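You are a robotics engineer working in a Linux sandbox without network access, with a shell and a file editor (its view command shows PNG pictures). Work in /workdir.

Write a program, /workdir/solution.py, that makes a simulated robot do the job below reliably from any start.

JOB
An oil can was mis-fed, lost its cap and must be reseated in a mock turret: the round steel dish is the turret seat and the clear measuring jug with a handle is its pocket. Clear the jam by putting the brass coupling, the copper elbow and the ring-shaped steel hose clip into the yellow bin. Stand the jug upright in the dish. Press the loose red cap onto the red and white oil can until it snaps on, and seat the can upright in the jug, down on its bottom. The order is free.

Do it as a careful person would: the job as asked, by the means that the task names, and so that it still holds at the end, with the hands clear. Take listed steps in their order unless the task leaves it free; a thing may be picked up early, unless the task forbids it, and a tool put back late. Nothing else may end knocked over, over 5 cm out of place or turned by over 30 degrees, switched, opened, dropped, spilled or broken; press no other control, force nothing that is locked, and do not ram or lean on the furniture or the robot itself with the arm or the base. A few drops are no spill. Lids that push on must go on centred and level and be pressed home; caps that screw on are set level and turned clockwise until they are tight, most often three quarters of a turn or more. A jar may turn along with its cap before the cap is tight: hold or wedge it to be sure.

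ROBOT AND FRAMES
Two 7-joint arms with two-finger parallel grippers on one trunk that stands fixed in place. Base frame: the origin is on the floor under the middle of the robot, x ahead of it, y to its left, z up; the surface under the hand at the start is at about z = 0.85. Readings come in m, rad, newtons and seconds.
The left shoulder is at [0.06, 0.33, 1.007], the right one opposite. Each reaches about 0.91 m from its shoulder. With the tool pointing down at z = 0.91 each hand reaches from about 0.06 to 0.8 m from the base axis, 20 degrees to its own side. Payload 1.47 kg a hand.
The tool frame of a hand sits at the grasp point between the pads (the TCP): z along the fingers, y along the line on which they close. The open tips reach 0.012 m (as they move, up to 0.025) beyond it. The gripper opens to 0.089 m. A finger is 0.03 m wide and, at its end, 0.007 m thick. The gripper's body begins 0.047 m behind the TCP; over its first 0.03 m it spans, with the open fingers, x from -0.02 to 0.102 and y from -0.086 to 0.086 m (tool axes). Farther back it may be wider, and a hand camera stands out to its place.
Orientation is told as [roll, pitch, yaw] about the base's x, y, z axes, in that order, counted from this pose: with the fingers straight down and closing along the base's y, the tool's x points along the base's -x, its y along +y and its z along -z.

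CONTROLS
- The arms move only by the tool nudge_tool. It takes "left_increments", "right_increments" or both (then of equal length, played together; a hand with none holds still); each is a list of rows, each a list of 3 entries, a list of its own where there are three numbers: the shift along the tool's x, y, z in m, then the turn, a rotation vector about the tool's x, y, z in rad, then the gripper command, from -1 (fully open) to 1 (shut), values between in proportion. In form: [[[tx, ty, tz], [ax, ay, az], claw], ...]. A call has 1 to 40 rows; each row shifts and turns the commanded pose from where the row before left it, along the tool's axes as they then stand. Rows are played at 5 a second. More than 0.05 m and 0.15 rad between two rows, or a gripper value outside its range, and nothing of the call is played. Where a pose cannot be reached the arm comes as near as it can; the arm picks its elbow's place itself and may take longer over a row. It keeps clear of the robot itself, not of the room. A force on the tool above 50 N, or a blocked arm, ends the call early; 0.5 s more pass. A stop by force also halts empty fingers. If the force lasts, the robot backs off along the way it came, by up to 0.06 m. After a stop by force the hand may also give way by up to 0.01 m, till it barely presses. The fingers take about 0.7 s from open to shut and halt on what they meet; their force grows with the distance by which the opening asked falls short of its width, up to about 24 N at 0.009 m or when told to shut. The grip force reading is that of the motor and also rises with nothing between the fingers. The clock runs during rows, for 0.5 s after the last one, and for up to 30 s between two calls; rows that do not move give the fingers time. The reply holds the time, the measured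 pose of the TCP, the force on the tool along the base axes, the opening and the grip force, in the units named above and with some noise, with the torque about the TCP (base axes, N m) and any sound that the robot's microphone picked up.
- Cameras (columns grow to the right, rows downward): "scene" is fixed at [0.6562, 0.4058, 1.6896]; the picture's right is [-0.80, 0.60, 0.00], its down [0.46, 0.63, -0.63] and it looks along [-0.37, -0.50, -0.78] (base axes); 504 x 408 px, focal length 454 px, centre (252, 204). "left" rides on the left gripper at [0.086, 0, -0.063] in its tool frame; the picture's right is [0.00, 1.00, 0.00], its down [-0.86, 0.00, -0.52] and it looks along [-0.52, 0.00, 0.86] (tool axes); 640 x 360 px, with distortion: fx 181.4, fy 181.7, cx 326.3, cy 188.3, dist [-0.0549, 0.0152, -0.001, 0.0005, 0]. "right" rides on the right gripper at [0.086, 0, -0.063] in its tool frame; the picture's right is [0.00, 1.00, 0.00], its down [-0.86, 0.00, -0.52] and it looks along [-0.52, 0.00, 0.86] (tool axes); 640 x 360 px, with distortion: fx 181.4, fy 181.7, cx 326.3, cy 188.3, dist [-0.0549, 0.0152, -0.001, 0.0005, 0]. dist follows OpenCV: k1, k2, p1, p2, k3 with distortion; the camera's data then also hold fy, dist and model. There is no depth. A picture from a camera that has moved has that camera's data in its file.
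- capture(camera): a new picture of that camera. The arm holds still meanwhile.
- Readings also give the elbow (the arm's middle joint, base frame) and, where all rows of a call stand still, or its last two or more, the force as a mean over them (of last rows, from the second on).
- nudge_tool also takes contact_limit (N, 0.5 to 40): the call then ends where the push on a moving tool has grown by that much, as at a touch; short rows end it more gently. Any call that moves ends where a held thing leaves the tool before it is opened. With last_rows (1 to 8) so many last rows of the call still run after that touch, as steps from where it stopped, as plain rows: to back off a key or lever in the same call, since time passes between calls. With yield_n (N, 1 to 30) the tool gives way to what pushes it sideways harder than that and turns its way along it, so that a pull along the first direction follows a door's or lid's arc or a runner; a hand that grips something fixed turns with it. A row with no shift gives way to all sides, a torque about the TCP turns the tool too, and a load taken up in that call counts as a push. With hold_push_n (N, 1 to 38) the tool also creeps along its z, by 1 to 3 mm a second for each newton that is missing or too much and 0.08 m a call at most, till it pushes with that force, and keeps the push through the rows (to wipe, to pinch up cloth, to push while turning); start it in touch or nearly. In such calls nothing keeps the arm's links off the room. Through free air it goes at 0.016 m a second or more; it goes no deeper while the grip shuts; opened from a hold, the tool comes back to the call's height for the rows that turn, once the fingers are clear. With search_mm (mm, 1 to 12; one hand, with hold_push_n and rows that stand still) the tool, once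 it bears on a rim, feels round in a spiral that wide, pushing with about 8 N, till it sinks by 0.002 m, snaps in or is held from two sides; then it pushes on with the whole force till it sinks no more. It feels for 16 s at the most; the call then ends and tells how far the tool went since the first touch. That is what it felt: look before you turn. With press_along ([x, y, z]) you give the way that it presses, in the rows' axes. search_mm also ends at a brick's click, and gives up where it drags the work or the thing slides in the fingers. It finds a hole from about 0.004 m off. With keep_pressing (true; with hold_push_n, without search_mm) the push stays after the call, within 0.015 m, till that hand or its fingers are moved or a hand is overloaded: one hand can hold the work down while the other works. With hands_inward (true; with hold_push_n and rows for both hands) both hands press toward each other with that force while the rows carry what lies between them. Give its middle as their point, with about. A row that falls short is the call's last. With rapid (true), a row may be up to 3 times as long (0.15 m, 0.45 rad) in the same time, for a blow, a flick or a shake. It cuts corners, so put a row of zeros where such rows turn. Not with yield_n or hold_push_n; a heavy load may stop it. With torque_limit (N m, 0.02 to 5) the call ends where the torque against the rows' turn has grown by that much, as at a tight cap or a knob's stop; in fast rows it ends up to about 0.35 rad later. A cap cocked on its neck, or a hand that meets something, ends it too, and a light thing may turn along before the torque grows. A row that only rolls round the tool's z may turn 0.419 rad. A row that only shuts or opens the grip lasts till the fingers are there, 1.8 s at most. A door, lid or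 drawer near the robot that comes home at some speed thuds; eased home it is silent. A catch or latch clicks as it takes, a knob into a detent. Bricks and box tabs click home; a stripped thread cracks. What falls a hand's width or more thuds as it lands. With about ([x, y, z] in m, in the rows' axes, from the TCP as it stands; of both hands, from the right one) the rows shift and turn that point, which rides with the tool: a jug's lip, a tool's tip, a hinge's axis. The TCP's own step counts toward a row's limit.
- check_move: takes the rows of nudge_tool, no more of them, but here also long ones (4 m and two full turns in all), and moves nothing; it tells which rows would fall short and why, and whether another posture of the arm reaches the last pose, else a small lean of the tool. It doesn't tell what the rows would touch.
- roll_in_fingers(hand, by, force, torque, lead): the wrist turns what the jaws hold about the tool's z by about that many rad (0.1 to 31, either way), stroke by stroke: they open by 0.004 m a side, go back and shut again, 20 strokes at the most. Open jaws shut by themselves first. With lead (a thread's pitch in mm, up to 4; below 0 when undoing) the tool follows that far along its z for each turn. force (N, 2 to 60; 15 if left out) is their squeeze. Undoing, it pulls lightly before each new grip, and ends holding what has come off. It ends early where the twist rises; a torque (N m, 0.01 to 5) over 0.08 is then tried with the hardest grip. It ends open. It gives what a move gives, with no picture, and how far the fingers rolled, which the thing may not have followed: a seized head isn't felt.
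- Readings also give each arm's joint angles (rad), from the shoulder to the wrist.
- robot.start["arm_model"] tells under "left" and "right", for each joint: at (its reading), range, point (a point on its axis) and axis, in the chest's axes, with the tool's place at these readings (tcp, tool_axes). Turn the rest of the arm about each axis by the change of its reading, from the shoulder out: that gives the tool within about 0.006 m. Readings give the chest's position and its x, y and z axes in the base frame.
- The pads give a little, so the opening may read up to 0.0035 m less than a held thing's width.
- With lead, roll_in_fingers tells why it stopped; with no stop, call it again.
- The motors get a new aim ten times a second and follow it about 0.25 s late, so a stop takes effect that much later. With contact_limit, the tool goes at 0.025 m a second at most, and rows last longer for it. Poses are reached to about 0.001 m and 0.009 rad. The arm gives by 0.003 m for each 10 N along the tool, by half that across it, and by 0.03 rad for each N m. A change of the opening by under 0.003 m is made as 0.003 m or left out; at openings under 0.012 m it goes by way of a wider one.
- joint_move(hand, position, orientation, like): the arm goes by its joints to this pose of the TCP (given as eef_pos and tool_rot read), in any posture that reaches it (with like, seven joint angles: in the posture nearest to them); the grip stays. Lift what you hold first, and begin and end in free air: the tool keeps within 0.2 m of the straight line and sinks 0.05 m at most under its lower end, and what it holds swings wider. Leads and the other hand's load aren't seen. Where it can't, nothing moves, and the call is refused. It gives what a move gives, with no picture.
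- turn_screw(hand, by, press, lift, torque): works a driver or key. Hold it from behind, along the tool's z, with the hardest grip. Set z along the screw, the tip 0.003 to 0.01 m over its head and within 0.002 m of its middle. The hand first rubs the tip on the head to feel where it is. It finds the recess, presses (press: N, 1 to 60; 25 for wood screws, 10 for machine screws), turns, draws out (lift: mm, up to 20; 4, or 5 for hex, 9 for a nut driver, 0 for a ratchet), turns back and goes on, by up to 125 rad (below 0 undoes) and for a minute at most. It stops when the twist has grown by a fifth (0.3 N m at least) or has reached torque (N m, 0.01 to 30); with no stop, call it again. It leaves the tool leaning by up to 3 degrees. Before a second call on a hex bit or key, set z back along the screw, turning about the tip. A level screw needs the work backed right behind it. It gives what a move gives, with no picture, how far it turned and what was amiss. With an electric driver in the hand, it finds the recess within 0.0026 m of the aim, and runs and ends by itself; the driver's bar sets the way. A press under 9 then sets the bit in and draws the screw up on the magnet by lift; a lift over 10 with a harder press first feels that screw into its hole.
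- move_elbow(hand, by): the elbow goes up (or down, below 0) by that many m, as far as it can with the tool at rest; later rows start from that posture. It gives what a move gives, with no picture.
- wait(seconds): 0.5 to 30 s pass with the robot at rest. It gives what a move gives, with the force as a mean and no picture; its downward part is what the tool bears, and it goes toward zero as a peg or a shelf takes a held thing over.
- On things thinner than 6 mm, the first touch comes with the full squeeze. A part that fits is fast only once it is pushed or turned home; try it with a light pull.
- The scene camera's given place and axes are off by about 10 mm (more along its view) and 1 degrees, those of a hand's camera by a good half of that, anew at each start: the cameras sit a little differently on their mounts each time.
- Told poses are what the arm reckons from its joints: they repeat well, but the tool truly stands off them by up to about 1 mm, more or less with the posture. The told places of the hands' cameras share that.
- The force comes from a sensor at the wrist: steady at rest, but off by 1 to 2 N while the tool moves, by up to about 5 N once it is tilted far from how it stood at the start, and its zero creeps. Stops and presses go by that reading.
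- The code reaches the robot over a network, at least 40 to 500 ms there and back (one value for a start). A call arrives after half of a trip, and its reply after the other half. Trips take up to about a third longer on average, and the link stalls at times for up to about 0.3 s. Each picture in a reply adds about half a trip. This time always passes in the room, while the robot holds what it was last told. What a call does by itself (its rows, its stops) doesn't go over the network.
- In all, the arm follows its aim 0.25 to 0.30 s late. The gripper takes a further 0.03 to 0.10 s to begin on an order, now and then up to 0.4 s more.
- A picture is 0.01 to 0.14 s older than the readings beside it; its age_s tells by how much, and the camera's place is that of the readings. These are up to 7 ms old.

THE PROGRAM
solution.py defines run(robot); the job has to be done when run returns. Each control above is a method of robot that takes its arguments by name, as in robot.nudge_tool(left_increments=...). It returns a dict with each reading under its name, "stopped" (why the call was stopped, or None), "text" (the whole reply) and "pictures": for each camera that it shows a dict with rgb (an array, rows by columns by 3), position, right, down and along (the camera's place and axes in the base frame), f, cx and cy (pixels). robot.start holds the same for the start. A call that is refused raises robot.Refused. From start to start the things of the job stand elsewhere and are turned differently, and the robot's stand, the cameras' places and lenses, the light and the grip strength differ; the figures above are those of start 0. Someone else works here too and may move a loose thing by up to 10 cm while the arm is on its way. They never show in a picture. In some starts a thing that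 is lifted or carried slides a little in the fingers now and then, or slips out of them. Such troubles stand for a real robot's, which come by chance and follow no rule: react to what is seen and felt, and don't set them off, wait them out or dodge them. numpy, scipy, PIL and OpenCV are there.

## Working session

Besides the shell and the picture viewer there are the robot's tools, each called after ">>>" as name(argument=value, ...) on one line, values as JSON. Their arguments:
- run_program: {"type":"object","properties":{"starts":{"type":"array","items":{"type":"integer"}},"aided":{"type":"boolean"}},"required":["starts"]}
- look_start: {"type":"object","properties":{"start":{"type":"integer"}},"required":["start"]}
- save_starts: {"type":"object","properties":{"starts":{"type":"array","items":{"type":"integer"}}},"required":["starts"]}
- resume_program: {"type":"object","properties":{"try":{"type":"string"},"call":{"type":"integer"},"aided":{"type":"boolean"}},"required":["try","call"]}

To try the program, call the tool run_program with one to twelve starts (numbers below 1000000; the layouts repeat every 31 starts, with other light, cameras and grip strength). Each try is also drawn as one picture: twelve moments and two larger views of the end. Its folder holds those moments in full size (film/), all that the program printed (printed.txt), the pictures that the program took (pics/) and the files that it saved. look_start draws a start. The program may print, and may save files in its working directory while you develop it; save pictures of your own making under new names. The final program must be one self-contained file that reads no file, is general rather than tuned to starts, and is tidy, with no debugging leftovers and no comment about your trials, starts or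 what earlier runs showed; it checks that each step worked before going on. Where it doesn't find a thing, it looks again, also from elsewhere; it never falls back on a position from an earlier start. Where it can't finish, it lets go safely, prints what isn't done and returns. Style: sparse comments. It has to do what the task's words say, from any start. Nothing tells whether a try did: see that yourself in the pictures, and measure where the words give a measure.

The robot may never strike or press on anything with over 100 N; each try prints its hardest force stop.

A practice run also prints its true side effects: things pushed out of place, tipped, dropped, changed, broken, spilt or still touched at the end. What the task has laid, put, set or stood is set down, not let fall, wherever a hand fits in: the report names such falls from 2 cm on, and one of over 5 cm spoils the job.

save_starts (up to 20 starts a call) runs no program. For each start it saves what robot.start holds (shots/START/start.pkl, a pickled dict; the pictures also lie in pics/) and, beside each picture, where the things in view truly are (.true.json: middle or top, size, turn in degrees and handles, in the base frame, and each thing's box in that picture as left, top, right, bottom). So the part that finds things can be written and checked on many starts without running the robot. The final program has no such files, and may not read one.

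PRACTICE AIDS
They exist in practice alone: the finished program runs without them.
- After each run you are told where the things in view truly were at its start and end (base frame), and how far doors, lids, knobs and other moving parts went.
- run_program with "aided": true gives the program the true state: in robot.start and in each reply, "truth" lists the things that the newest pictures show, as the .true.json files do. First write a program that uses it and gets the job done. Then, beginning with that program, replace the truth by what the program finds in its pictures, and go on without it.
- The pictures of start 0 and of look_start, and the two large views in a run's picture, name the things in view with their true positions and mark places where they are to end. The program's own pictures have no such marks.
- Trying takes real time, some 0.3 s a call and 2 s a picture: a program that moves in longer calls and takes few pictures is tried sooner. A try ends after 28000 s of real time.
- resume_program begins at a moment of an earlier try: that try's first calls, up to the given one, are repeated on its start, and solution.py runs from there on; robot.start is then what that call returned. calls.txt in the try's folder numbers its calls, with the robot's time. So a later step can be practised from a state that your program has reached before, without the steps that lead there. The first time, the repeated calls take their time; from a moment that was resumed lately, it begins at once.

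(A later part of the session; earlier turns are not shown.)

View /workdir/dev/m1.png

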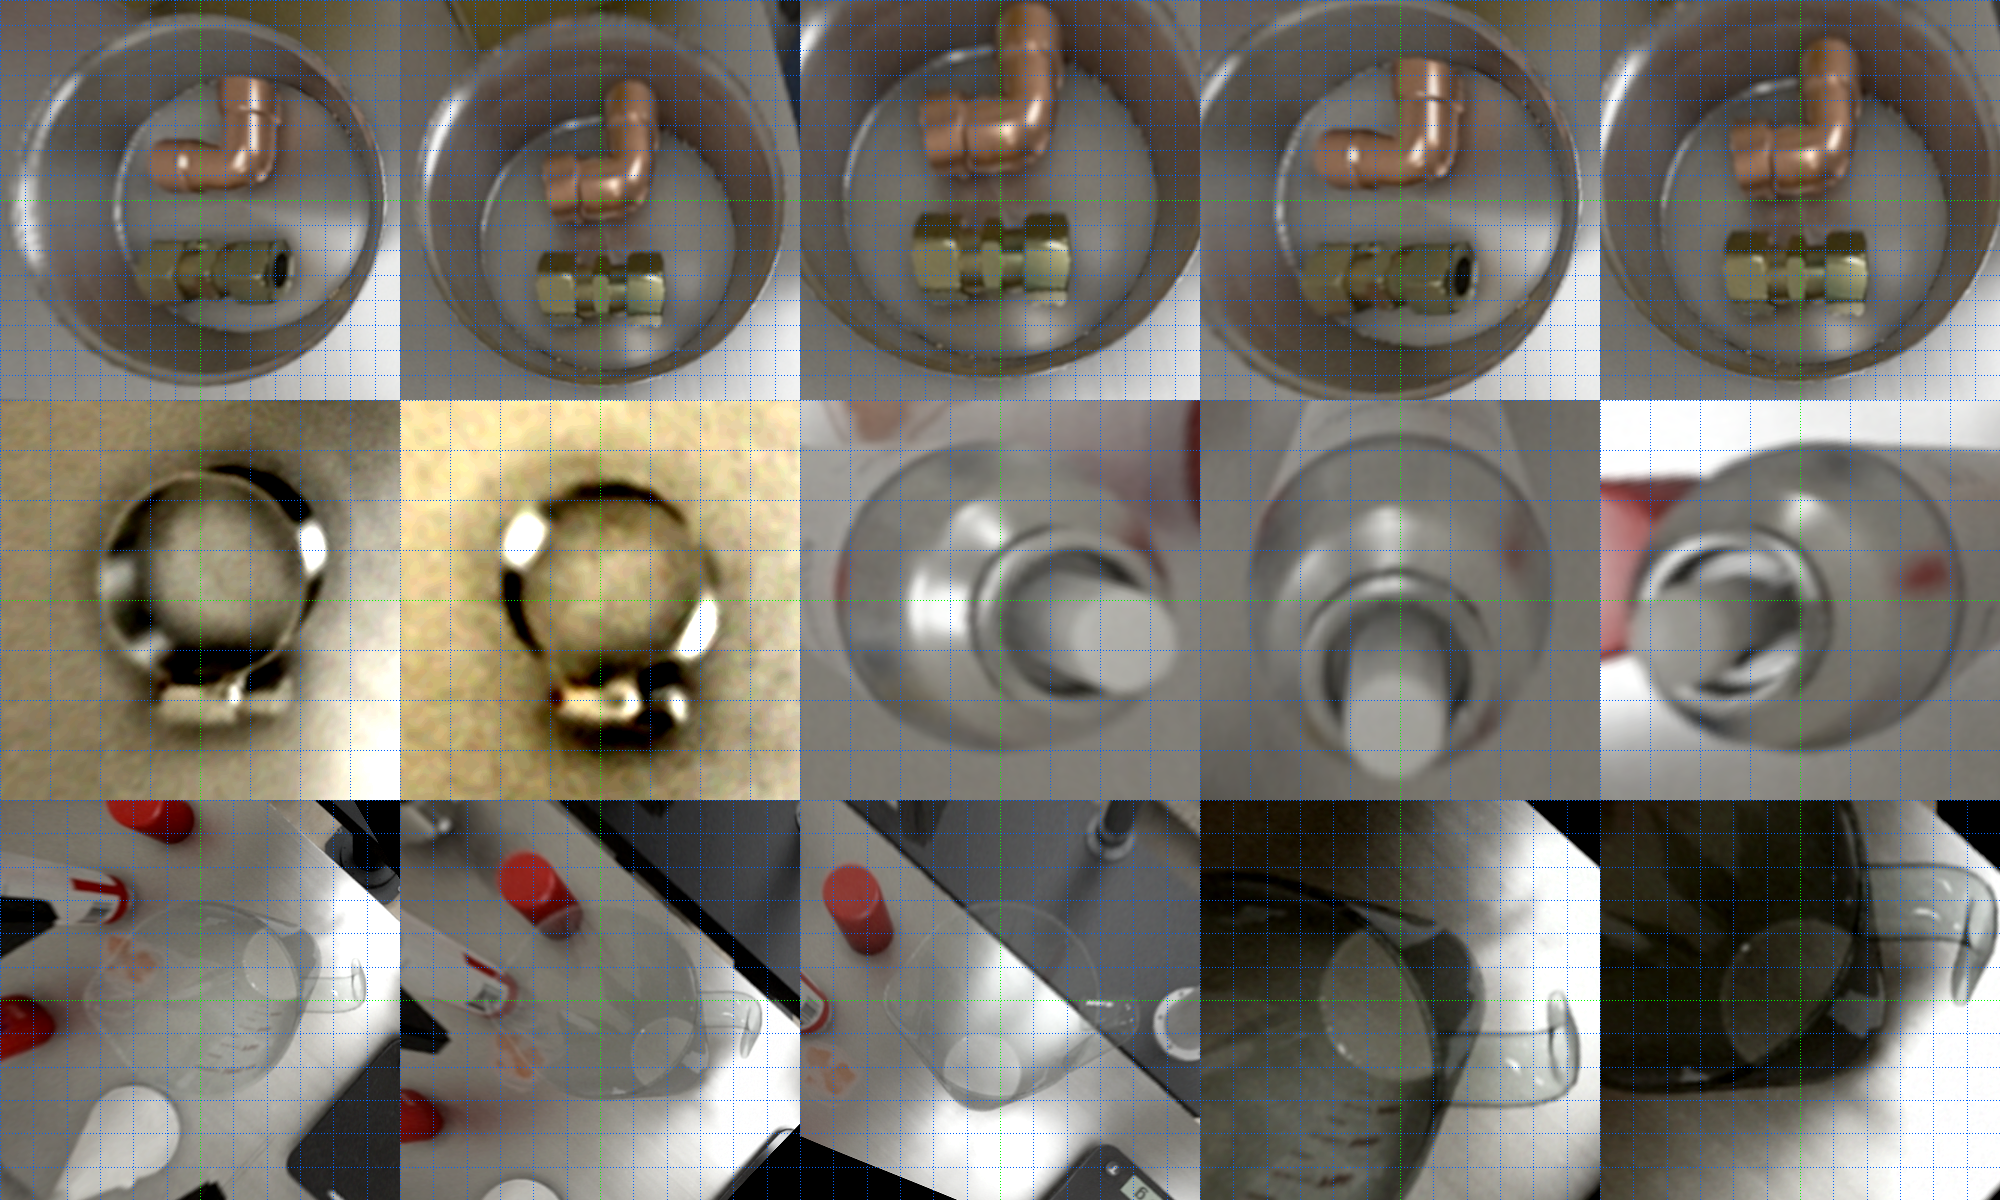

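```bash
cd /workdir; cat > dev/p_head.py <<'E'
"""Clear a jammed mock turret, stand the jug in the dish, cap the oil can and seat it in the jug.

The right arm does the work and its camera does the looking. Things are found by fitting their
known shapes to the pictures; a place is (x, y, turn), a hand pose is (x, y, z, heading, pitch, roll).
"""
from itertools import product

import cv2
import numpy as np
from scipy.optimize import least_squares
from scipy.spatial import cKDTree
from scipy.spatial.transform import Rotation

TABLE = 0.85
DISH_FLOOR, DISH_TOP, DISH_RIM, DISH_BASE = 0.014, 0.042, 0.074, 0.062
JUG_FLOOR, JUG_TOP, JUG_RIM, JUG_BASE = 0.007, 0.145, 0.0585, 0.047
CAN_RADIUS, CAN_SHOULDER, CAN_TOP, CAP_HEIGHT = 0.033, 0.130, 0.162, 0.0455
BIN_LENGTH, BIN_WIDTH, BIN_TOP, BIN_FRONT, BIN_FLOOR = 0.1165, 0.074, 0.125, 0.062, 0.003
FULL_OPENING = 0.0888
UP = np.array([0, 0, 1.0, 0, 0, 0])


class Setback(Exception):
    """A step did not work and has to be tried again."""


def wrap(angle):
    return (angle + np.pi) % (2 * np.pi) - np.pi


def unit(angle):
    return np.stack([np.cos(angle), np.sin(angle)], -1)


def turned(points, angle):
    c, s = np.cos(angle), np.sin(angle)
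    return np.asarray(points, float) @ np.array([[c, s, 0], [-s, c, 0], [0, 0, 1]])


def placed(points, place, lift=0.0):
    return turned(points, place[2]) + [place[0], place[1], TABLE + lift]


def ring(radius, z, count=48, centre=(0, 0)):
    angles = np.linspace(0, 2 * np.pi, count, endpoint=False)
    return np.column_stack([centre + radius * unit(angles), np.full(count, z)])


def block(xs, ys, zs, step=0.01):
    axes = [np.linspace(min(a), max(a), int(np.ceil(np.ptp(a) / step)) + 1) for a in (xs, ys, zs)]
    return np.stack(np.meshgrid(*axes), -1).reshape(-1, 3)


def disc(radius, z, step=0.006):
    inside = block((-radius, radius), (-radius, radius), (z, z), step)
    inside = inside[np.hypot(inside[:, 0], inside[:, 1]) < radius]
    return np.vstack([inside, ring(radius, z, int(1500 * radius))])

E
cat > dev/p_arm.py <<'E'

# ---------------------------------------------------------------- the arm

SHOULDER = np.array([0.06, -0.33, 1.007])
FLIP = np.diag([1.0, -1.0, -1.0])


def axes_of(pose):
    """Tool axes. The heading is the side that the camera is on; a pitch above 0 raises it."""
    return (Rotation.from_euler("z", pose[3]).as_matrix() @ FLIP
            @ Rotation.from_euler("XY", [pose[5], pose[4]]).as_matrix())


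def bearing(point):
    return np.arctan2(point[1] - SHOULDER[1], point[0] - SHOULDER[0])


def hand_pose(point, heading, pitch=0.0, roll=0.0):
    """The heading is unwrapped into the range of the last joint."""
    return np.array([*point, bearing(point) + wrap(heading - bearing(point)), pitch, roll])


def within_reach(pose):
    fingers = axes_of(pose)[:, 2]
    wrist = pose[:3] - 0.247 * fingers - SHOULDER
    along = wrist @ fingers
    across = np.linalg.norm(wrist - along * fingers) - 0.076
    return np.hypot(along, across) < 0.632


def tip_depth(opening):
    """How far the fingertips reach beyond the TCP."""
    return np.sqrt(0.055 ** 2 - (opening / 2 - 0.009) ** 2) - 0.0304


def finger_points(opening, side):
    tip, inner = tip_depth(opening), opening / 2
    return np.vstack([block((-0.015, 0.015), (inner, inner + 0.007), (tip, tip - 0.012), 0.005),
                      block((-0.016, 0.016), (inner, inner + 0.014), (tip - 0.012, tip - 0.045), 0.008)]
                     ) * [1, side, 1]


def body_points(opening):
    tip, inner = tip_depth(opening), opening / 2
    links = [[x, side * (inner + 0.014 + 0.036 * t), tip - 0.045 - 0.024 * t]
             for x in (-0.012, 0, 0.012) for side in (-1, 1) for t in np.linspace(0, 1, 6)]
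    return np.vstack([links,
                      block((-0.021, 0.021), (-0.055, 0.055), (-0.047, -0.08), 0.012),
                      block((-0.033, 0.033), (-0.055, 0.055), (-0.095, -0.2), 0.022),
                      block((-0.056, -0.03), (-0.02, 0.02), (-0.087, -0.122), 0.012),
                      block((0.08, 0.102), (-0.017, 0.017), (-0.072, -0.072), 0.012),
                      block((0.07, 0.11), (-0.017, 0.017), (-0.087, -0.1), 0.014),
                      block((0.04, 0.06), (0, 0), (-0.105, -0.105))])


class Arm:
    def __init__(self, robot):
        self.robot, self.reply, self.heard = robot, robot.start, ""
        self.claw = -1.0
        self.aim = np.zeros(6)
        self.aim[3] = bearing(self.reply["right_eef_pos"]) - self.reply["right_joint angles"][6]
        self.aim = self.pose

    @property
    def pose(self):
        axes = Rotation.from_euler("xyz", self.reply["right_tool_rot"]).as_matrix() @ np.diag([-1, 1, -1])
        heading, roll, pitch = Rotation.from_matrix(FLIP @ axes).as_euler("ZXY")
        return np.array([*self.reply["right_eef_pos"], self.aim[3] + wrap(-heading - self.aim[3]), pitch, roll])

    @property
    def opening(self):
        return self.reply["right_width"]

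    @property
    def push(self):
        return self.reply["right_force"][2]

    def play(self, rows, **options):
        self.reply = self.robot.nudge_tool(right_increments=rows, **options)
        self.heard += str(self.reply.get("heard", ""))
        return not self.reply["stopped"]

    def move(self, *poses, step=0.045, **options):
        """Goes through the poses in straight lines. False if the arm was stopped on the way."""
        rows, last = [], self.aim
        for pose in poses:
            turn = np.abs(pose[3:] - last[3:]).sum()
            count = int(max(np.linalg.norm(pose[:3] - last[:3]) / step, turn / min(0.145, 4 * step))) + 1
            for following in np.linspace(last, pose, count + 1)[1:]:
                axes = axes_of(last)
                rows.append([((following[:3] - last[:3]) @ axes).tolist(),
                             Rotation.from_matrix(axes.T @ axes_of(following)).as_rotvec().tolist(), self.claw])
                last = following
        self.aim = np.array(last)
        for first in range(0, len(rows), 40):
            if not self.play(rows[first:first + 40], **options):
                self.aim = self.pose
                return False
        return True

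    def go(self, *poses, step=0.045):
        """A move through free air that has to arrive."""
        arrived = self.move(*poses, step=step)
        error = self.pose - poses[-1]
        if not arrived or np.linalg.norm(error[:3]) > 0.005 or np.abs(error[3:]).max() > 0.04:
            self.aim = self.pose
            raise Setback(self.reply["stopped"] or "the arm fell short")

    def feel(self, pose, force=3.0, step=0.005):
        """A slow move that ends at a touch. True if it touched."""
        return not self.move(pose, step=step, contact_limit=force)

    def set_opening(self, opening):
        self.claw = float(np.clip(1 - 2 * opening / FULL_OPENING, -1, 1))

    def grip(self, opening):
        self.set_opening(opening)
        self.play([[[0, 0, 0], [0, 0, 0], self.claw]] * 3)

    def weigh(self):
        self.reply = self.robot.wait(seconds=0.5)
        return -self.push

    def park_left(self):
        position = np.array(self.reply["left_eef_pos"])
        shift = (np.array([0.3, 0.48, max(position[2], 1.25)]) - position) * [-1, 1, -1]
        count = int(np.linalg.norm(shift) / 0.045) + 1
        self.reply = self.robot.nudge_tool(left_increments=[[(shift / count).tolist(), [0, 0, 0], -1]] * count)


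# ---------------------------------------------------------------- keeping clear

def tops_of(name):
    """Points on the upper surface of a thing, in its own frame."""
    length, width = BIN_LENGTH, BIN_WIDTH
    return np.vstack({
        "bin": lambda: [block((-length, length), (side * width, side * (width - 0.004)), [BIN_TOP], 0.004)
                        for side in (-1, 1)]
        + [block((-length, 0.02 - length), (-width, width), [BIN_TOP], 0.005),
           block((length - 0.004, length), (-width, width), [BIN_FRONT], 0.004)],
        "dish": lambda: [ring(DISH_BASE + t * (DISH_RIM - DISH_BASE), DISH_FLOOR + t * (DISH_TOP - DISH_FLOOR), 120)
                         for t in np.linspace(0, 1, 5)],
        "jug": lambda: [ring(JUG_RIM, JUG_TOP, 90), block((0.06, 0.102), (-0.012, 0.012), [JUG_TOP], 0.006),
                        block((-0.072, -0.06), (-0.015, 0.015), [JUG_TOP], 0.006)],
        "can": lambda: [disc(CAN_RADIUS, CAN_SHOULDER + 0.005), disc(0.017, CAN_TOP)],
        "cap": lambda: [disc(CAN_RADIUS, CAP_HEIGHT)],
        "beaker": lambda: [disc(0.04, 0.1)],
        "clip": lambda: [ring(0.0205, 0.012), block((0.02, 0.029), (-0.01, 0.018), [0.012], 0.004)],
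        "coupling": lambda: [block((-0.026, 0.026), (-0.015, 0.015), [0.027], 0.004)],
        "elbow": lambda: [block((-0.011, 0.0365), (-0.012, 0.012), [0.025], 0.004),
                          block((-0.012, 0.012), (-0.011, 0.0365), [0.025], 0.004)],
    }[name]())


class Obstacles:
    """Columns that stand on the table, given by their top points."""

    def __init__(self, tops):
        self.tops = tops
        columns = [tops - [0, 0, drop] for drop in np.arange(0, 0.24, 0.004)]
        self.tree = cKDTree(np.vstack([c[c[:, 2] > TABLE] for c in columns]))
        self.flat = cKDTree(tops[:, :2])

    def gap(self, pose, points, enough):
        """Least distance from points of the tool frame, as a share of what is enough."""
        distances = self.tree.query(points @ axes_of(pose).T + pose[:3], distance_upper_bound=enough)[0]
        return min(distances.min() / enough, 1.0)

    def safe_heights(self, poses, points, margin=0.035):
        """The least height of the TCP at each pose that keeps the points over everything."""
        cell, corner = 0.005, np.array([-0.2, -1.3])
        heights = np.full((300, 440), TABLE, np.float32)
        np.maximum.at(heights, tuple(((self.tops[:, :2] - corner) / cell).astype(int).T), self.tops[:, 2])
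        size = 2 * int(margin / cell) + 1
        heights = cv2.dilate(heights, cv2.getStructuringElement(cv2.MORPH_ELLIPSE, (size, size)))
        least = []
        for pose in poses:
            offsets = points @ axes_of(pose).T
            cells = ((offsets[:, :2] + pose[:2] - corner) / cell).astype(int)
            least.append((heights[tuple(cells.T)] - offsets[:, 2]).max() + 0.025)
        return np.array(least)

    def route(self, start, goal, points, floor):
        """A low path over everything: straight up, across, straight down."""
        best, best_cost = None, np.inf
        way = goal[:2] - start[:2]
        aside = np.array([-way[1], way[0]]) / (np.linalg.norm(way) + 1e-9)
        share = np.linspace(0, 1, int(max(np.linalg.norm(way) / 0.025, abs(goal[3] - start[3]) / 0.13)) + 2)
        for bend in (0, -0.05, 0.05, -0.1, 0.1, -0.15, 0.15):
            path = start + share[:, None] * (goal - start)
            path[:, :2] += bend * np.sin(np.pi * share)[:, None] * aside
            least = np.maximum(self.safe_heights(path, points), floor)
            apart = np.abs(np.arange(len(path))[:, None] - np.arange(len(path)))
            path[:, 2] = np.maximum(path[:, 2], (least - 0.03 * np.maximum(apart - 1, 0)).max(1))
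            cost = path[:, 2].max() + path[:, 2].mean() + abs(bend) + sum(not within_reach(p) for p in path)
            if cost < best_cost:
                best, best_cost = path, cost
        return [*best, goal]

E
cat > dev/p_job.py <<'E'

# ---------------------------------------------------------------- the job

SURVEY = [(0.42, -0.40, 130), (0.42, -0.12, 175), (0.42, 0.10, 180), (0.42, 0.10, 90), (0.55, -0.12, 0), (0.48, -0.33, -90)]
PITCHES = np.radians([0, 12, 24, 36, 48])
HEADINGS = np.radians(np.arange(0, 360, 15))
CRUISE = TABLE + CAN_TOP + 0.05

# Grips in a part's own frame: middle, direction of closing, width of the part, opening before.
GRIPS = {
    "coupling": [((0, y), np.pi / 2, 0.031, 0.043) for y in (-0.003, 0, 0.003)],
    "elbow": [((0.030, 0), np.pi / 2, 0.025, 0.039), ((0, 0.030), 0, 0.025, 0.039)],
    "clip": [((0, 0), angle, 0.041, 0.058) for angle in np.radians([75, 90, 105])],
}


class Job:
    def __init__(self, robot):
        self.arm = Arm(robot)
        self.scene = Scene(self.arm)
        self.load = np.zeros((0, 3))
        self.slots = []
        self.done = set()

    def choose(self, options, without, rise=0.1):
        """The best of (pose, opening, cost, ...): in reach, clear of things, and little turning."""
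        obstacles = self.scene.obstacles(without)
        best, best_cost = None, np.inf
        for option in options:
            pose, opening, cost = option[:3]
            twist = abs(pose[3] - bearing(pose))
            cost += 0.6 * abs(pose[4]) + 0.03 * abs(pose[3] - self.arm.aim[3]) + 2 * max(twist - 2.5, 0)
            if cost > best_cost or twist > 2.9 or not (within_reach(pose) and within_reach(pose + rise * UP)):
                continue
            fingers = np.vstack([finger_points(opening, side) for side in (-1, 1)])
            cost += 2 * (1 - obstacles.gap(pose, fingers, 0.008)) ** 2
            cost += 5 * (1 - obstacles.gap(pose, np.vstack([body_points(opening), self.load]), 0.025)) ** 2
            if cost < best_cost:
                best, best_cost = option, cost
        if best is None:
            raise Setback("out of reach")
        print('   choose', np.round(best[0], 3), round(best_cost, 2))
        return best

    def travel(self, goal, without=(), floor=CRUISE, step=0.045):
        start = self.arm.aim
        if np.linalg.norm(goal[:2] - start[:2]) < 0.012 and np.abs(goal[3:] - start[3:]).max() < 0.15:
            return self.arm.go(goal, step=step)
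        opening = self.arm.opening
        points = np.vstack([finger_points(opening, -1), finger_points(opening, 1), body_points(opening), self.load])
        self.arm.go(*self.scene.obstacles(without).route(start, goal, points, floor), step=step)

    def approach(self, name, plan, hover, **travel):
        """Goes to where the planned pose can be seen from, until the thing is where it was thought to be."""
        for _ in range(4):
            pose, opening = plan()[:2]
            if not len(self.load):
                self.arm.set_opening(opening)
            self.travel(hover(pose), **travel)
            if self.scene.update(name) < 0.012:
                return plan()
        raise Setback(f"the {name} is never where it was seen")

    def grasp(self, pose, opening, width, above):
        self.arm.set_opening(opening)
        self.travel(pose + above * UP)
        if self.arm.feel(pose):
            if self.arm.pose[2] > pose[2] + 0.004:
                self.arm.go(pose + above * UP)
                raise Setback("the fingers met something on the way down")
            self.arm.move(self.arm.aim + 0.002 * UP)
        self.arm.grip(0)
        if not width[0] < self.arm.opening < width[1]:
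            self.arm.grip(opening)
            self.arm.go(pose + above * UP)
            raise Setback("the grip missed")
        self.held = self.arm.opening

    def check_hold(self):
        if self.arm.opening < 0.6 * self.held:
            raise Setback("it slipped out")

    def carry(self, points):
        """Takes points of the base frame as what the hand now holds."""
        pose = self.arm.pose
        self.load = (points - pose[:3]) @ axes_of(pose)

    def release(self, opening, rise):
        self.arm.grip(opening)
        self.load = np.zeros((0, 3))
        self.arm.go(self.arm.aim + rise * UP, step=0.025)

    def plan_part(self, name):
        place, floor = self.scene.places[name], TABLE + self.scene.support(name)
        options = []
        for (middle, closing, width, opening), side, pitch in product(GRIPS[name], (-1, 1), PITCHES):
            heading = place[2] + closing + side * np.pi / 2
            tips = placed([*middle, 0], place)
            tips[2] = floor + (0.0015 if name == "clip" else 0.004) + 0.015 * np.sin(pitch)
            pose = hand_pose(tips, heading, pitch)
            pose[:3] -= tip_depth(width) * axes_of(pose)[:, 2]
            options.append((pose, opening, 0.0, width))
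        return self.choose(options, [name], rise=0.16)

    def plan_slot(self):
        place, options = self.scene.places["bin"], []
        for side in (-1, 1):
            tips = placed([0.055, side * 0.04, BIN_FLOOR + 0.006], place)
            pose = hand_pose(tips, place[2] + side * np.pi / 2, np.radians(22))
            pose[:3] -= tip_depth(self.held) * axes_of(pose)[:, 2]
            options.append((pose, self.held + 0.008, self.slots.count(side) + 2.0 * (self.slots[-1:] == [side]), side))
        return self.choose(options, ["bin"], rise=0.16)

    def clear(self, name):
        pose, opening, _, width = self.approach(name, lambda: self.plan_part(name), lambda p: p + 0.08 * UP)
        self.grasp(pose, opening, (width - 0.009, width + 0.008), 0.04)
        self.carry(self.scene.tops(name) - [0, 0, 0.015])
        self.scene.places.pop(name)
        pose, opening, _, side = self.approach("bin", self.plan_slot, lambda p: p + 0.17 * UP)
        self.travel(pose + 0.135 * UP)
        self.check_hold()
        self.arm.feel(pose - 0.004 * UP, 2.5)
        print('   bin stop', np.round(self.arm.pose - pose, 4), self.arm.reply['right_force'])
        self.check_hold()
        if self.arm.pose[2] > pose[2] + 0.028:
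            self.arm.go(pose + 0.17 * UP)
            raise Setback("the hand met the bin")
        self.release(self.held + 0.008, 0.15)
        self.slots.append(side)

    def plan_jug_grip(self):
        place, options = self.scene.places["jug"], []
        slope = (JUG_RIM - JUG_BASE) / JUG_TOP
        for around, side, pitch in product(np.radians([-120, -105, -90, -75, -60, 60, 75, 90, 105, 120]), (-1, 1), PITCHES):
            point = placed([*(JUG_RIM - 0.002) * unit(around), JUG_TOP - 0.008], place)
            pose = hand_pose(point, place[2] + around + side * np.pi / 2, pitch, -side * slope)
            options.append((pose, 0.04, 0.3 * abs(abs(around) - np.pi / 2)))
        return self.choose(options, ["jug"])

    def plan_set_down(self, centre, held_at, gripped, without, rise):
        """Poses that put the carried thing's base, which was at held_at in the pose gripped, onto centre."""
        options = []
        for turn in HEADINGS:
            point = centre + turned(gripped[:3] - held_at, turn)
            options.append((hand_pose(point, gripped[3] + turn, *gripped[4:]), self.held + 0.008, -0.6 * gripped[4], turn))
        return self.choose(options, without, rise)

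    def stand_jug(self):
        pose, opening, _ = self.approach("jug", self.plan_jug_grip, lambda p: p + 0.08 * UP)
        self.scene.update("can", "cap", "dish")
        empty = self.arm.weigh()
        self.grasp(pose, opening, (-1, 0.012), 0.045)
        place, gripped = self.scene.places.pop("jug"), self.arm.pose
        base = placed([0, 0, 0], place)
        self.carry(placed(np.vstack([ring(JUG_BASE, 0), ring(JUG_RIM, 0.1), ring(JUG_RIM, JUG_TOP),
                                     block((0.08, 0.102), (-0.012, 0.012), (0.035, JUG_TOP))]), place))
        self.arm.go(self.arm.aim + 0.03 * UP, step=0.015)
        print('   jug weight', self.arm.weigh() - empty, self.held)

        def plan():
            centre = placed([0, 0, DISH_FLOOR], self.scene.places["dish"])
            return self.plan_set_down(centre, base, gripped, ["dish"], 0.06)
        pose, _, _, turn = self.approach("dish", plan, lambda p: p + 0.055 * UP, floor=TABLE, step=0.03)
        self.travel(pose + 0.045 * UP)
        touched = self.arm.feel(pose - 0.008 * UP, 3)
        print('   jug stop', touched, np.round(self.arm.pose - pose, 4), self.arm.reply['right_force'])
        if not touched or self.arm.pose[2] > pose[2] + 0.012:
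            raise Setback("the jug did not come down on the dish's floor")
        self.release(0.03, 0.08)
        self.scene.places["jug"] = np.array([*self.scene.places["dish"][:2], place[2] + turn])
        self.scene.update("jug", "dish")

    def plan_cap_grip(self):
        cap, can = self.scene.places["cap"], self.scene.places["can"]
        top = placed([0, 0, CAN_TOP + 0.07], can)
        pitch = next((p for p in PITCHES if within_reach(hand_pose(top, bearing(top) + 0.4, p))), PITCHES[-1])
        height = tip_depth(0.066) * np.cos(pitch) + 0.015 * np.sin(pitch) + 0.005
        return self.choose([(hand_pose(placed([0, 0, height], cap), heading, pitch), 0.085, 0.0) for heading in HEADINGS], ["cap"])

    def cap_can(self):
        pose, opening, _ = self.approach("cap", self.plan_cap_grip, lambda p: p + 0.08 * UP)
        self.grasp(pose, opening, (0.058, 0.07), 0.055)
        place, gripped = self.scene.places.pop("cap"), self.arm.pose
        base = placed([0, 0, 0], place)
        self.carry(placed(ring(CAN_RADIUS, 0), place))
        self.scene.update()

        def plan():
            centre = placed([0, 0, CAN_SHOULDER], self.scene.places["can"])
            return self.plan_set_down(centre, base, gripped, ["can"], 0.07)

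        def aside(pose):
            return pose + [*-0.045 * unit(pose[3]), 0.07, 0, 0, 0]
        pose = self.approach("can", plan, aside, floor=TABLE)[0]
        self.arm.go(pose + 0.07 * UP, pose + 0.042 * UP, step=0.02)
        self.scene.update()
        empty = self.arm.weigh()
        self.arm.heard = ""
        self.arm.feel(pose - 0.004 * UP, 3)
        print('   cap touch', np.round(self.arm.pose - pose, 4), self.arm.reply['right_force'])
        for _ in range(8):
            self.arm.move(self.arm.aim - 0.003 * UP, step=0.0016)
            print('   press', np.round(self.arm.pose - pose, 4), self.arm.reply['right_force'], self.arm.heard)
            if "snap" in self.arm.heard:
                break
        else:
            raise Setback("the cap did not snap on")
        self.arm.move(self.arm.pose)
        self.empty = empty

    def seat_can(self):
        place, gripped = self.scene.places.pop("can"), self.arm.pose
        base = placed([0, 0, 0], place)
        self.carry(placed(np.vstack([ring(CAN_RADIUS, 0), ring(CAN_RADIUS, 0.06)]), place))
        self.arm.move(self.arm.aim + 0.025 * UP, step=0.01)
        print('   can weight', self.arm.weigh() - self.empty)

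        def plan():
            centre = placed([0, 0, DISH_FLOOR + JUG_FLOOR], self.scene.places["jug"])
            return self.plan_set_down(centre, base, gripped, ["jug", "dish"], 0.17)
        pose = self.approach("jug", plan, lambda p: p + 0.165 * UP, floor=TABLE, step=0.03)[0]
        self.travel(pose + 0.16 * UP)
        touched = self.arm.feel(pose - 0.008 * UP, 4)
        print('   can stop', touched, np.round(self.arm.pose - pose, 4), self.arm.reply['right_force'])
        self.release(self.held + 0.01, 0.1)
        self.scene.update()

    def run(self):
        self.arm.park_left()
        self.arm.reply = self.arm.robot.move_elbow(hand="right", by=0.15)
        self.arm.set_opening(0.02)
        views = []
        for x, y, heading in SURVEY:
            self.arm.go(hand_pose((x, y, TABLE + 0.3), np.radians(heading)))
            views.append(self.scene.look())
        self.scene.survey(views)
        steps = [(n, lambda n=n: self.clear(n)) for n in ("clip", "elbow", "coupling")]
        for name, step in steps + [("jug", self.stand_jug), ("cap", self.cap_can), ("can", self.seat_can)]:
            print('STEP', name, self.arm.reply['time'])
            try:
                step()
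            except Setback as why:
                print('SETBACK', name, why, self.arm.reply['text'])
                self.arm.robot.wait(seconds=2)
                self.scene.update()
                self.scene.look('scene')
                return


def run(robot):
    Job(robot).run()
E
cat > dev/p_aid.py <<'E'

import pickle
NAMES = {'steel parts dish': 'dish', 'parts bin': 'bin', 'hose clip': 'clip', 'measuring jug': 'jug', 'penetrating oil can': 'can',
         'lid': 'cap', 'copper elbow': 'elbow', 'fluxed brass coupling': 'coupling', 'lab beaker': 'beaker'}
def true_places(things):
    out = {}
    bins = [t for t in things if t['name'] == 'parts bin']
    for t in things:
        n = NAMES.get(t['name'])
        if n is None: continue
        if n == 'bin' and t['centre'][0] > min(b['centre'][0] for b in bins): continue
        c, a = np.array(t['centre'][:2]), np.radians(t['yaw'])
        if n == 'jug': c = c - 0.0143 * unit(a)
        if n == 'bin': a -= np.pi / 2
        if n == 'clip': a -= np.pi / 2; c = c - 0.004 * unit(a)
        if n == 'elbow': c = c + 0.0163 * unit(a - np.pi / 4); a += np.pi / 2
        out[n] = np.array([*c, a])
    return out
LOG = []
class Scene:
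    def __init__(self, arm):
        self.arm, self.places, self.true, self.extra = arm, {}, {}, {}
        self.note(arm.reply['truth'])
    def note(self, things):
        self.true.update(true_places(things))
        for t in things:
            if t['name'] == 'washing-up liquid': self.extra['bottle'] = np.vstack([disc(0.04, 0.16), disc(0.02, 0.225)]) + [*t['centre'][:2], TABLE]
    def look(self, camera='right', tag=''):
        r = self.arm.robot.capture(camera=camera)
        self.note(r['truth'])
        LOG.append(dict(tag=tag, cam=camera, pic=r['pictures'][camera], truth=r['truth'], r={k: v for k, v in self.arm.reply.items() if k not in ('pictures', 'truth', 'text')}))
        return r
    def survey(self, views):
        self.places = dict(self.true)
    def update(self, *names):
        self.look(tag=' '.join(names))
        moved = 0
        for n in names:
            moved = max(moved, np.linalg.norm(self.true[n][:2] - self.places[n][:2]))
            self.places[n] = self.true[n]
        for n in self.places:
            d = np.linalg.norm(self.true[n][:2] - self.places[n][:2])
            if d > 0.005: print('   OTHER MOVED', n, round(d, 3), self.arm.reply['time'])
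        if moved > 0.005: print('   MOVED', names, round(moved, 3), self.arm.reply['time'])
        return moved
    def support(self, name):
        inside = name != 'dish' and 'dish' in self.places and np.linalg.norm(self.places[name][:2] - self.places['dish'][:2]) < DISH_BASE
        return DISH_FLOOR if inside else 0.0
    def tops(self, name):
        return placed(tops_of(name), self.places[name], self.support(name))
    def obstacles(self, without=()):
        return Obstacles(np.vstack([self.tops(n) for n in self.places if n not in without] + list(self.extra.values())))
E
cat > dev/p_tail_aid.py <<'E'

_run = run
def run(robot):
    try:
        _run(robot)
    finally:
        pickle.dump(LOG, open('log.pkl', 'wb'))
E
cd dev; cat p_head.py p_arm.py p_aid.py p_job.py p_tail_aid.py > ../solution.py; cd ..; python3 -c "
import solution as S, numpy as np
q=np.array([0.4,0,1,2.0,0.3,0.1]); A=S.axes_of(q); print(A)
from scipy.spatial.transform import Rotation as R
h,r,p=R.from_matrix(S.FLIP@A).as_euler('ZXY'); print(-h,p,r)
# jug wall: grip at +x of the axis, fingers should point down and inward (-x)
for side in (-1,1): print(S.axes_of(S.hand_pose((0.4,0,1),side*np.pi/2,0,-side*0.08))[:,2])
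for n in ('bin','dish','jug','can','cap','clip','coupling','elbow'): print(n,S.tops_of(n).shape)
print(S.body_points(0.04).shape,S.finger_points(0.04,1).shape)
"
```

```text
[[-0.37073345  0.90475473 -0.20970359]
 [ 0.8809625   0.41406784  0.22902596]
 [ 0.29404384 -0.09983342 -0.95056379]]
1.9999999999999991 0.30000000000000004 0.10000000000000009
[ 7.99146940e-02 -1.77446267e-17 -9.96801706e-01]
[ 7.99146940e-02 -1.77446267e-17 -9.96801706e-01]
bin (660, 3)
dish (600, 3)
jug (148, 3)
can (187, 3)
cap (137, 3)
clip (80, 3)
coupling (126, 3)
elbow (182, 3)
(563, 3) (174, 3)
```

```bash
cd /workdir/dev; sed -i 's/pitch, -side \* slope)/pitch, side * slope)/' p_job.py; cat p_head.py p_arm.py p_aid.py p_job.py p_tail_aid.py > ../solution.py
```

```text
(no output)
```

>>> run_program(starts=[0,1,14], aided=true)

```text
start 0: the program ran to its end; ended at 40 s after 23 calls; force stops 0; side effects: none; picture: runs/005_start0/film.png
truly, at the start (base frame, m): fluxed brass coupling middle [0.335, -0.354, 0.878], turned -1.0 degrees; parts bin middle [0.42, -0.51, 0.912], turned 90.0 degrees; copper elbow middle [0.335, -0.296, 0.876], turned -1.0 degrees; hose clip middle [0.514, -0.246, 0.856], turned -6.0 degrees; measuring jug middle [0.463, 0.091, 0.922], turned -24.0 degrees; steel parts dish middle [0.335, -0.324, 0.871], turned -1.0 degrees; penetrating oil can middle [0.566, -0.147, 0.931], turned 155.0 degrees; lid middle [0.36, -0.05, 0.873], turned 0.0 degrees; copper pipe offcut middle [0.402, -0.485, 0.862], turned 3.0 degrees; copper pipe offcut middle [0.39, -0.517, 0.862], turned 0.0 degrees; copper pipe offcut middle [0.402, -0.537, 0.862], turned -3.0 degrees; washing-up liquid middle [0.67, -0.01, 0.962], turned -90.0 degrees
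truly, at the end (base frame, m): fluxed brass coupling middle [0.335, -0.354, 0.878], turned -1.0 degrees; parts bin middle [0.42, -0.51, 0.912], turned 90.0 degrees; copper elbow middle [0.335, -0.296, 0.876], turned -1.0 degrees; hose clip middle [0.456, -0.367, 0.855], turned 118.0 degrees; measuring jug middle [0.463, 0.091, 0.922], turned -24.0 degrees; steel parts dish middle [0.335, -0.324, 0.871], turned -1.0 degrees; penetrating oil can middle [0.566, -0.147, 0.931], turned 155.0 degrees; copper pipe offcut middle [0.402, -0.485, 0.862], turned 3.0 degrees; copper pipe offcut middle [0.39, -0.517, 0.862], turned 0.0 degrees; copper pipe offcut middle [0.402, -0.537, 0.862], turned -3.0 degrees; parts bin middle [0.61, -0.68, 0.912], turned -90.0 degrees; lab beaker middle [0.748, -0.22, 0.897], turned 0.0 degrees; kitchen scale tare button middle [0.384, 0.375, 0.869], slid to -0.0 (shut 0.0, open 0.002); kitchen scale middle [0.47, 0.43, 0.859], turned -90.0 degrees; lid middle [0.36, -0.05, 0.873], turned 0.0 degrees
truly, parts that move: kitchen scale tare button slides from 0 (shut) to 2 (open) mm: -0 at the start, -0 to -0 on the way, -0 at the end
STEP clip 22.4
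   choose [ 0.514 -0.242  0.875 -1.414  0.     0.   ] 0.14
   choose [ 0.514 -0.242  0.875 -1.414  0.     0.   ] 0.13
   choose [ 0.475 -0.541  0.881 -1.571  0.384  0.   ] 0.24
SETBACK clip stopped in row 14 (right hand): the held thing left the tool; the commanded pose is now the measured one time: 35.9
left_eef_pos: [0.3003, 0.4797, 1.2501]
left_tool_rot: [0.0, 0.0, 0.0]
left_force: [0.1, -0.2, 0.0]
left_moment: [0.03, 0.01, -0.01]
left_width: 0.0888
left_gripper_force: 0.0
left_joint angles: [1.134, -0.876, -0.607, 1.548, -0.613, 2.272, -2.852]
left_elbow: [0.0031, 0.5219, 1.2268]
right_eef_pos: [0.4897, -0.4326, 1.0624]
right_tool_rot: [0.0, 0.241, 1.628]
right_force: [-0.1, 0.3, 0.1]
right_moment: [-0.03, -0.02, -0.01]
right_width: 0.0
right_gripper_force: 19.5
right_joint angles: [0.658, -0.229, -0.688, 1.969, -0.394, 1.347, 1.583]
right_elbow: [0.059, -0.373, 1.302]
right joints allow a turn about the tool's z of: [1.396, -5.061]
chest position: [-0.0001, 0.0001, 1.007]
chest axes: [[1.0, 0.0, 0.0], [0.0, 1.0, -0.0001], [0.0, 0.0001, 1.0]]
heard: thud
stopped in row 14 (right hand): the held thing left the tool; the commanded pose is now the measured one

start 1: the program ran to its end; ended at 64 s after 33 calls; force stops 0; side effects: none; picture: runs/005_start1/film.png
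truly, at the start (base frame, m): fluxed brass coupling middle [0.327, -0.151, 0.878], turned 0.0 degrees; parts bin middle [0.302, -0.349, 0.912], turned -175.0 degrees; copper elbow middle [0.327, -0.093, 0.876], turned 0.0 degrees; hose clip middle [0.551, -0.244, 0.856], turned -145.0 degrees; measuring jug middle [0.32, 0.159, 0.922], turned 10.0 degrees; steel parts dish middle [0.327, -0.121, 0.871], turned 0.0 degrees; penetrating oil can middle [0.483, 0.129, 0.931], turned -79.0 degrees; copper pipe offcut middle [0.33, -0.365, 0.862], turned 92.0 degrees; copper pipe offcut middle [0.312, -0.378, 0.862], turned 95.0 degrees; copper pipe offcut middle [0.279, -0.369, 0.862], turned 98.0 degrees; lid middle [0.31, 0.0, 0.873], turned 0.0 degrees; parts bin middle [0.56, -0.528, 0.912], turned -90.0 degrees; washer middle [0.567, -0.499, 0.855], turned 0.0 degrees; washer middle [0.511, -0.53, 0.855], turned 0.0 degrees
truly, at the end (base frame, m): fluxed brass coupling middle [0.327, -0.153, 0.878], turned 3.0 degrees; parts bin middle [0.302, -0.349, 0.912], turned -175.0 degrees; copper elbow middle [0.327, -0.093, 0.876], turned 0.0 degrees; hose clip middle [0.335, -0.292, 0.86], turned -66.0 degrees; measuring jug middle [0.32, 0.159, 0.922], turned 10.0 degrees; steel parts dish middle [0.327, -0.121, 0.871], turned 0.0 degrees; penetrating oil can middle [0.483, 0.129, 0.931], turned -79.0 degrees; lid middle [0.31, 0.0, 0.873], turned 0.0 degrees; copper pipe offcut middle [0.33, -0.365, 0.862], turned 92.0 degrees; copper pipe offcut middle [0.279, -0.369, 0.862], turned 98.0 degrees; copper pipe offcut middle [0.312, -0.378, 0.862], turned 95.0 degrees; washing-up liquid middle [0.62, 0.04, 0.962], turned -90.0 degrees; lab beaker middle [0.698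, -0.068, 0.897], turned 0.0 degrees; kitchen scale tare button middle [0.334, 0.425, 0.869], slid to -0.0 (shut 0.0, open 0.002); kitchen scale middle [0.42, 0.48, 0.859], turned -90.0 degrees
truly, parts that move: kitchen scale tare button slides from 0 (shut) to 2 (open) mm: -0 at the start, -0 to -0 on the way, -0 at the end
STEP clip 23.1
   choose [ 0.553 -0.247  0.875 -1.222  0.     0.   ] 0.01
   choose [ 0.553 -0.247  0.875 -1.222  0.     0.   ] 0.0
   choose [ 0.328 -0.291  0.881  0.087  0.384  0.   ] 0.27
   choose [ 0.328 -0.291  0.881  0.087  0.384  0.   ] 0.23
   bin stop [-0.0004  0.0002  0.0071  0.0006 -0.002  -0.0019] [0.4, 0.2, -0.6]
STEP elbow 51.3
   choose [ 0.309 -0.105  0.892  0.     0.     0.   ] 1.21
   choose [ 0.309 -0.105  0.892  0.     0.     0.   ] 1.21
SETBACK elbow the fingers met something on the way down time: 60.0
left_eef_pos: [0.3, 0.4803, 1.2932]
left_tool_rot: [-0.002, 0.0, 0.0]
left_force: [-0.1, 0.0, 0.3]
left_moment: [0.0, -0.02, 0.0]
left_width: 0.0888
left_gripper_force: 0.0
left_joint angles: [1.112, -0.71, -0.648, 1.323, -0.572, 2.332, -2.971]
left_elbow: [0.0179, 0.487, 1.2568]
right_eef_pos: [0.3083, -0.1054, 0.9324]
right_tool_rot: [-0.003, 0.003, -3.138]
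right_force: [0.3, -0.1, -0.2]
right_moment: [0.01, 0.03, -0.01]
right_width: 0.0392
right_gripper_force: 0.0
right_joint angles: [1.506, -0.565, -0.707, 2.543, -0.407, 1.08, 1.079]
right_elbow: [0.0863, -0.4551, 1.276]
right joints allow a turn about the tool's z of: [2.269, -4.712]
chest position: [0.0001, -0.0001, 1.007]
chest axes: [[1.0, 0.0, 0.0], [0.0, 1.0, 0.0], [0.0, 0.0, 1.0]]

start 14: the program ran to its end; ended at 75 s after 33 calls; force stops 0; side effects: none; picture: runs/005_start14/film.png
truly, at the start (base frame, m): fluxed brass coupling middle [0.587, -0.284, 0.878], turned 52.0 degrees; parts bin middle [0.57, -0.463, 0.912], turned 90.0 degrees; copper elbow middle [0.541, -0.248, 0.876], turned 52.0 degrees; hose clip middle [0.753, -0.392, 0.856], turned -114.0 degrees; measuring jug middle [0.476, 0.066, 0.922], turned -88.0 degrees; steel parts dish middle [0.563, -0.265, 0.871], turned 52.0 degrees; penetrating oil can middle [0.708, -0.003, 0.931], turned 69.0 degrees; lid middle [0.51, -0.1, 0.873], turned 0.0 degrees
truly, at the end (base frame, m): fluxed brass coupling middle [0.587, -0.284, 0.878], turned 52.0 degrees; parts bin middle [0.571, -0.463, 0.912], turned 90.0 degrees; copper elbow middle [0.541, -0.249, 0.876], turned 53.0 degrees; hose clip middle [0.627, -0.498, 0.86], turned -178.0 degrees; measuring jug middle [0.476, 0.066, 0.922], turned -88.0 degrees; steel parts dish middle [0.563, -0.265, 0.871], turned 52.0 degrees; penetrating oil can middle [0.708, -0.003, 0.931], turned 69.0 degrees; lid middle [0.51, -0.1, 0.873], turned 0.0 degrees; washing-up liquid middle [0.82, -0.06, 0.962], turned -90.0 degrees; lab beaker middle [0.898, -0.173, 0.897], turned 0.0 degrees
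truly, parts that move: kitchen scale tare button slides from 0 (shut) to 2 (open) mm: -0 at the start, -0 to -0 on the way, -0 at the end
STEP clip 24.3
   choose [ 0.752 -0.392  0.877 -0.419  0.209  0.   ] 3.38
   choose [ 0.752 -0.392  0.877 -0.419  0.209  0.   ] 3.35
   choose [ 0.625 -0.494  0.881 -1.571  0.384  0.   ] 0.26
   choose [ 0.625 -0.494  0.881 -1.571  0.384  0.   ] 0.23
   bin stop [ 0.0014  0.0007  0.0056  0.0033 -0.002   0.0028] [-1.0, 0.1, -0.7]
STEP elbow 56.3
   choose [ 0.548 -0.239  0.896  2.478  0.838  0.   ] 0.91
   choose [ 0.548 -0.239  0.896  2.478  0.838  0.   ] 0.79
SETBACK elbow the fingers met something on the way down time: 70.3
left_eef_pos: [0.2993, 0.4792, 1.282]
left_tool_rot: [0.0, -0.002, 0.0]
left_force: [-0.1, 0.1, 0.0]
left_moment: [-0.03, -0.01, 0.0]
left_width: 0.0889
left_gripper_force: 0.0
left_joint angles: [1.025, -0.716, -0.635, 1.4, -0.538, 2.276, -2.993]
left_elbow: [0.0029, 0.4829, 1.256]
right_eef_pos: [0.5475, -0.239, 0.9358]
right_tool_rot: [0.002, 0.836, -0.663]
right_force: [0.6, 0.6, -0.9]
right_moment: [0.01, 0.12, 0.07]
right_width: 0.0387
right_gripper_force: 0.0
right_joint angles: [2.372, -1.194, -1.749, 1.269, -0.386, 1.866, -1.92]
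right_elbow: [0.294, -0.4849, 1.106]
right joints allow a turn about the tool's z of: [5.585, -1.396]
chest position: [0.0001, -0.0002, 1.0069]
chest axes: [[1.0, 0.0, 0.0], [0.0, 1.0, 0.0001], [0.0, -0.0001, 1.0]]
```

```bash
cd /workdir/dev; python3 - <<'E'
import re
a=open('p_arm.py').read()
a=a.replace("(inner, inner + 0.014), (tip - 0.012","(inner, inner + 0.013), (tip - 0.012")
a=a.replace('''        "coupling": lambda: [block((-0.026, 0.026), (-0.015, 0.015), [0.027], 0.004)],
        "elbow": lambda: [block((-0.011, 0.0365), (-0.012, 0.012), [0.025], 0.004),
                          block((-0.012, 0.012), (-0.011, 0.0365), [0.025], 0.004)],
''','''        "coupling": lambda: [hexagon([-0.026, 0.026])],
        "elbow": lambda: [pipe([-0.008, 0.0365]), pipe([-0.008, 0.0365])[:, [1, 0, 2]]],
''')
a=a.replace('''def tops_of(name):''','''def extruded(section, xs):
    return np.array([[x, y, z] for x in np.linspace(*xs, 14) for y, z in section])


def hexagon(xs):
    angles = np.radians(np.arange(0, 360, 20))
    radii = 0.0135 / np.cos(angles % (np.pi / 3) - np.pi / 6)
    return extruded(radii[:, None] * unit(angles) + [0, 0.0135], xs)


def pipe(xs):
    return extruded(ring(0.012, 0, 18, (0, 0.0125))[:, :2], xs)


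def tops_of(name):''')
a=a.replace('''        self.heard += str(self.reply.get("heard", ""))
''','''        self.heard += str(self.reply.get("heard", ""))
        if "left the tool" in (self.reply["stopped"] or ""):
            self.aim = self.pose
            raise Slipped("it slipped out of the fingers")
''')
open('p_arm.py','w').write(a)
h=open('p_head.py').read()
h=h.replace('''def wrap(''','''class Slipped(Setback):
    """The hand has lost what it held."""


def wrap(''',1)
open('p_head.py','w').write(h)
j=open('p_job.py').read()
j=j.replace('''    "coupling": [((0, y), np.pi / 2, 0.031, 0.043) for y in (-0.003, 0, 0.003)],
    "elbow": [((0.030, 0), np.pi / 2, 0.025, 0.039), ((0, 0.030), 0, 0.025, 0.039)],
    "clip": [((0, 0), angle, 0.041, 0.058) for angle in np.radians([75, 90, 105])],
''','''    "coupling": [((0, 0), np.pi / 2, 0.031, 0.041), ((0, 0), 0, 0.052, 0.064)],
    "elbow": [((0.030, 0), np.pi / 2, 0.025, 0.035), ((0, 0.030), 0, 0.025, 0.035),
              ((0.012, 0.006), 0, 0.048, 0.061), ((0.006, 0.012), np.pi / 2, 0.048, 0.061)],
    "clip": [((0, 0), angle, 0.041, 0.056) for angle in np.radians([75, 90, 105, 120])] + [((0.004, 0), 0, 0.049, 0.062)],
''')
j=j.replace('0.0015 if name == "clip" else 0.004','0.0015 if name == "clip" else 0.005')
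j=j.replace("options.append((pose, opening, 0.0, width))","options.append((pose, opening, 20 * width, width))")
j=j.replace("cost += 0.6 * abs(pose[4])","cost += 1.0 * abs(pose[4])").replace("-0.6 * gripped[4]","-gripped[4]")
j=j.replace('raise Setback("it slipped out")','raise Slipped("it slipped out of the fingers")')
j=j.replace('self.plan_slot, lambda p: p + 0.17 * UP)','self.plan_slot, lambda p: p + 0.16 * UP, floor=TABLE, step=0.035)')
j=j.replace("tips = placed([0.055, side","tips = placed([0.07 - self.held / 2, side")
j=j[:j.index("        self.arm.set_opening(0.02)")]+'''        self.survey()
        steps = [(n, lambda n=n: self.clear(n)) for n in ("clip", "elbow", "coupling")]
        for name, step in steps + [("jug", self.stand_jug), ("cap", self.cap_can), ("can", self.seat_can)]:
            for attempt in range(3):
                print('STEP', name, self.arm.reply['time'])
                try:
                    step()
                    break
                except Setback as why:
                    print('SETBACK', name, why, self.arm.reply['time'], self.arm.reply['stopped'], np.round(self.arm.pose, 3), self.arm.opening)
                    self.arm.robot.wait(seconds=2)
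                    r = self.scene.look('scene')
                    print([t for t in r['truth'] if NAMES.get(t['name']) == name or t.get('tilt', 0) > 3 and 'offcut' not in t['name']])
                    if len(self.load) and not isinstance(why, Slipped) or name == 'can':
                        return
                    self.load = np.zeros((0, 3))
                    self.arm.go(np.array([*self.arm.aim[:2], max(self.arm.aim[2], 1.1), *self.arm.aim[3:]]))
                    self.survey()

    def survey(self):
        self.arm.set_opening(0.02)
        views = []
        for x, y, heading in SURVEY:
            self.arm.go(hand_pose((x, y, TABLE + 0.3), np.radians(heading)))
            views.append(self.scene.look(tag='survey'))
        self.scene.survey(views)


def run(robot):
    Job(robot).run()
'''
open('p_job.py','w').write(j)
E
cat p_head.py p_arm.py p_aid.py p_job.py p_tail_aid.py > ../solution.py
```

```text
(no output)
```

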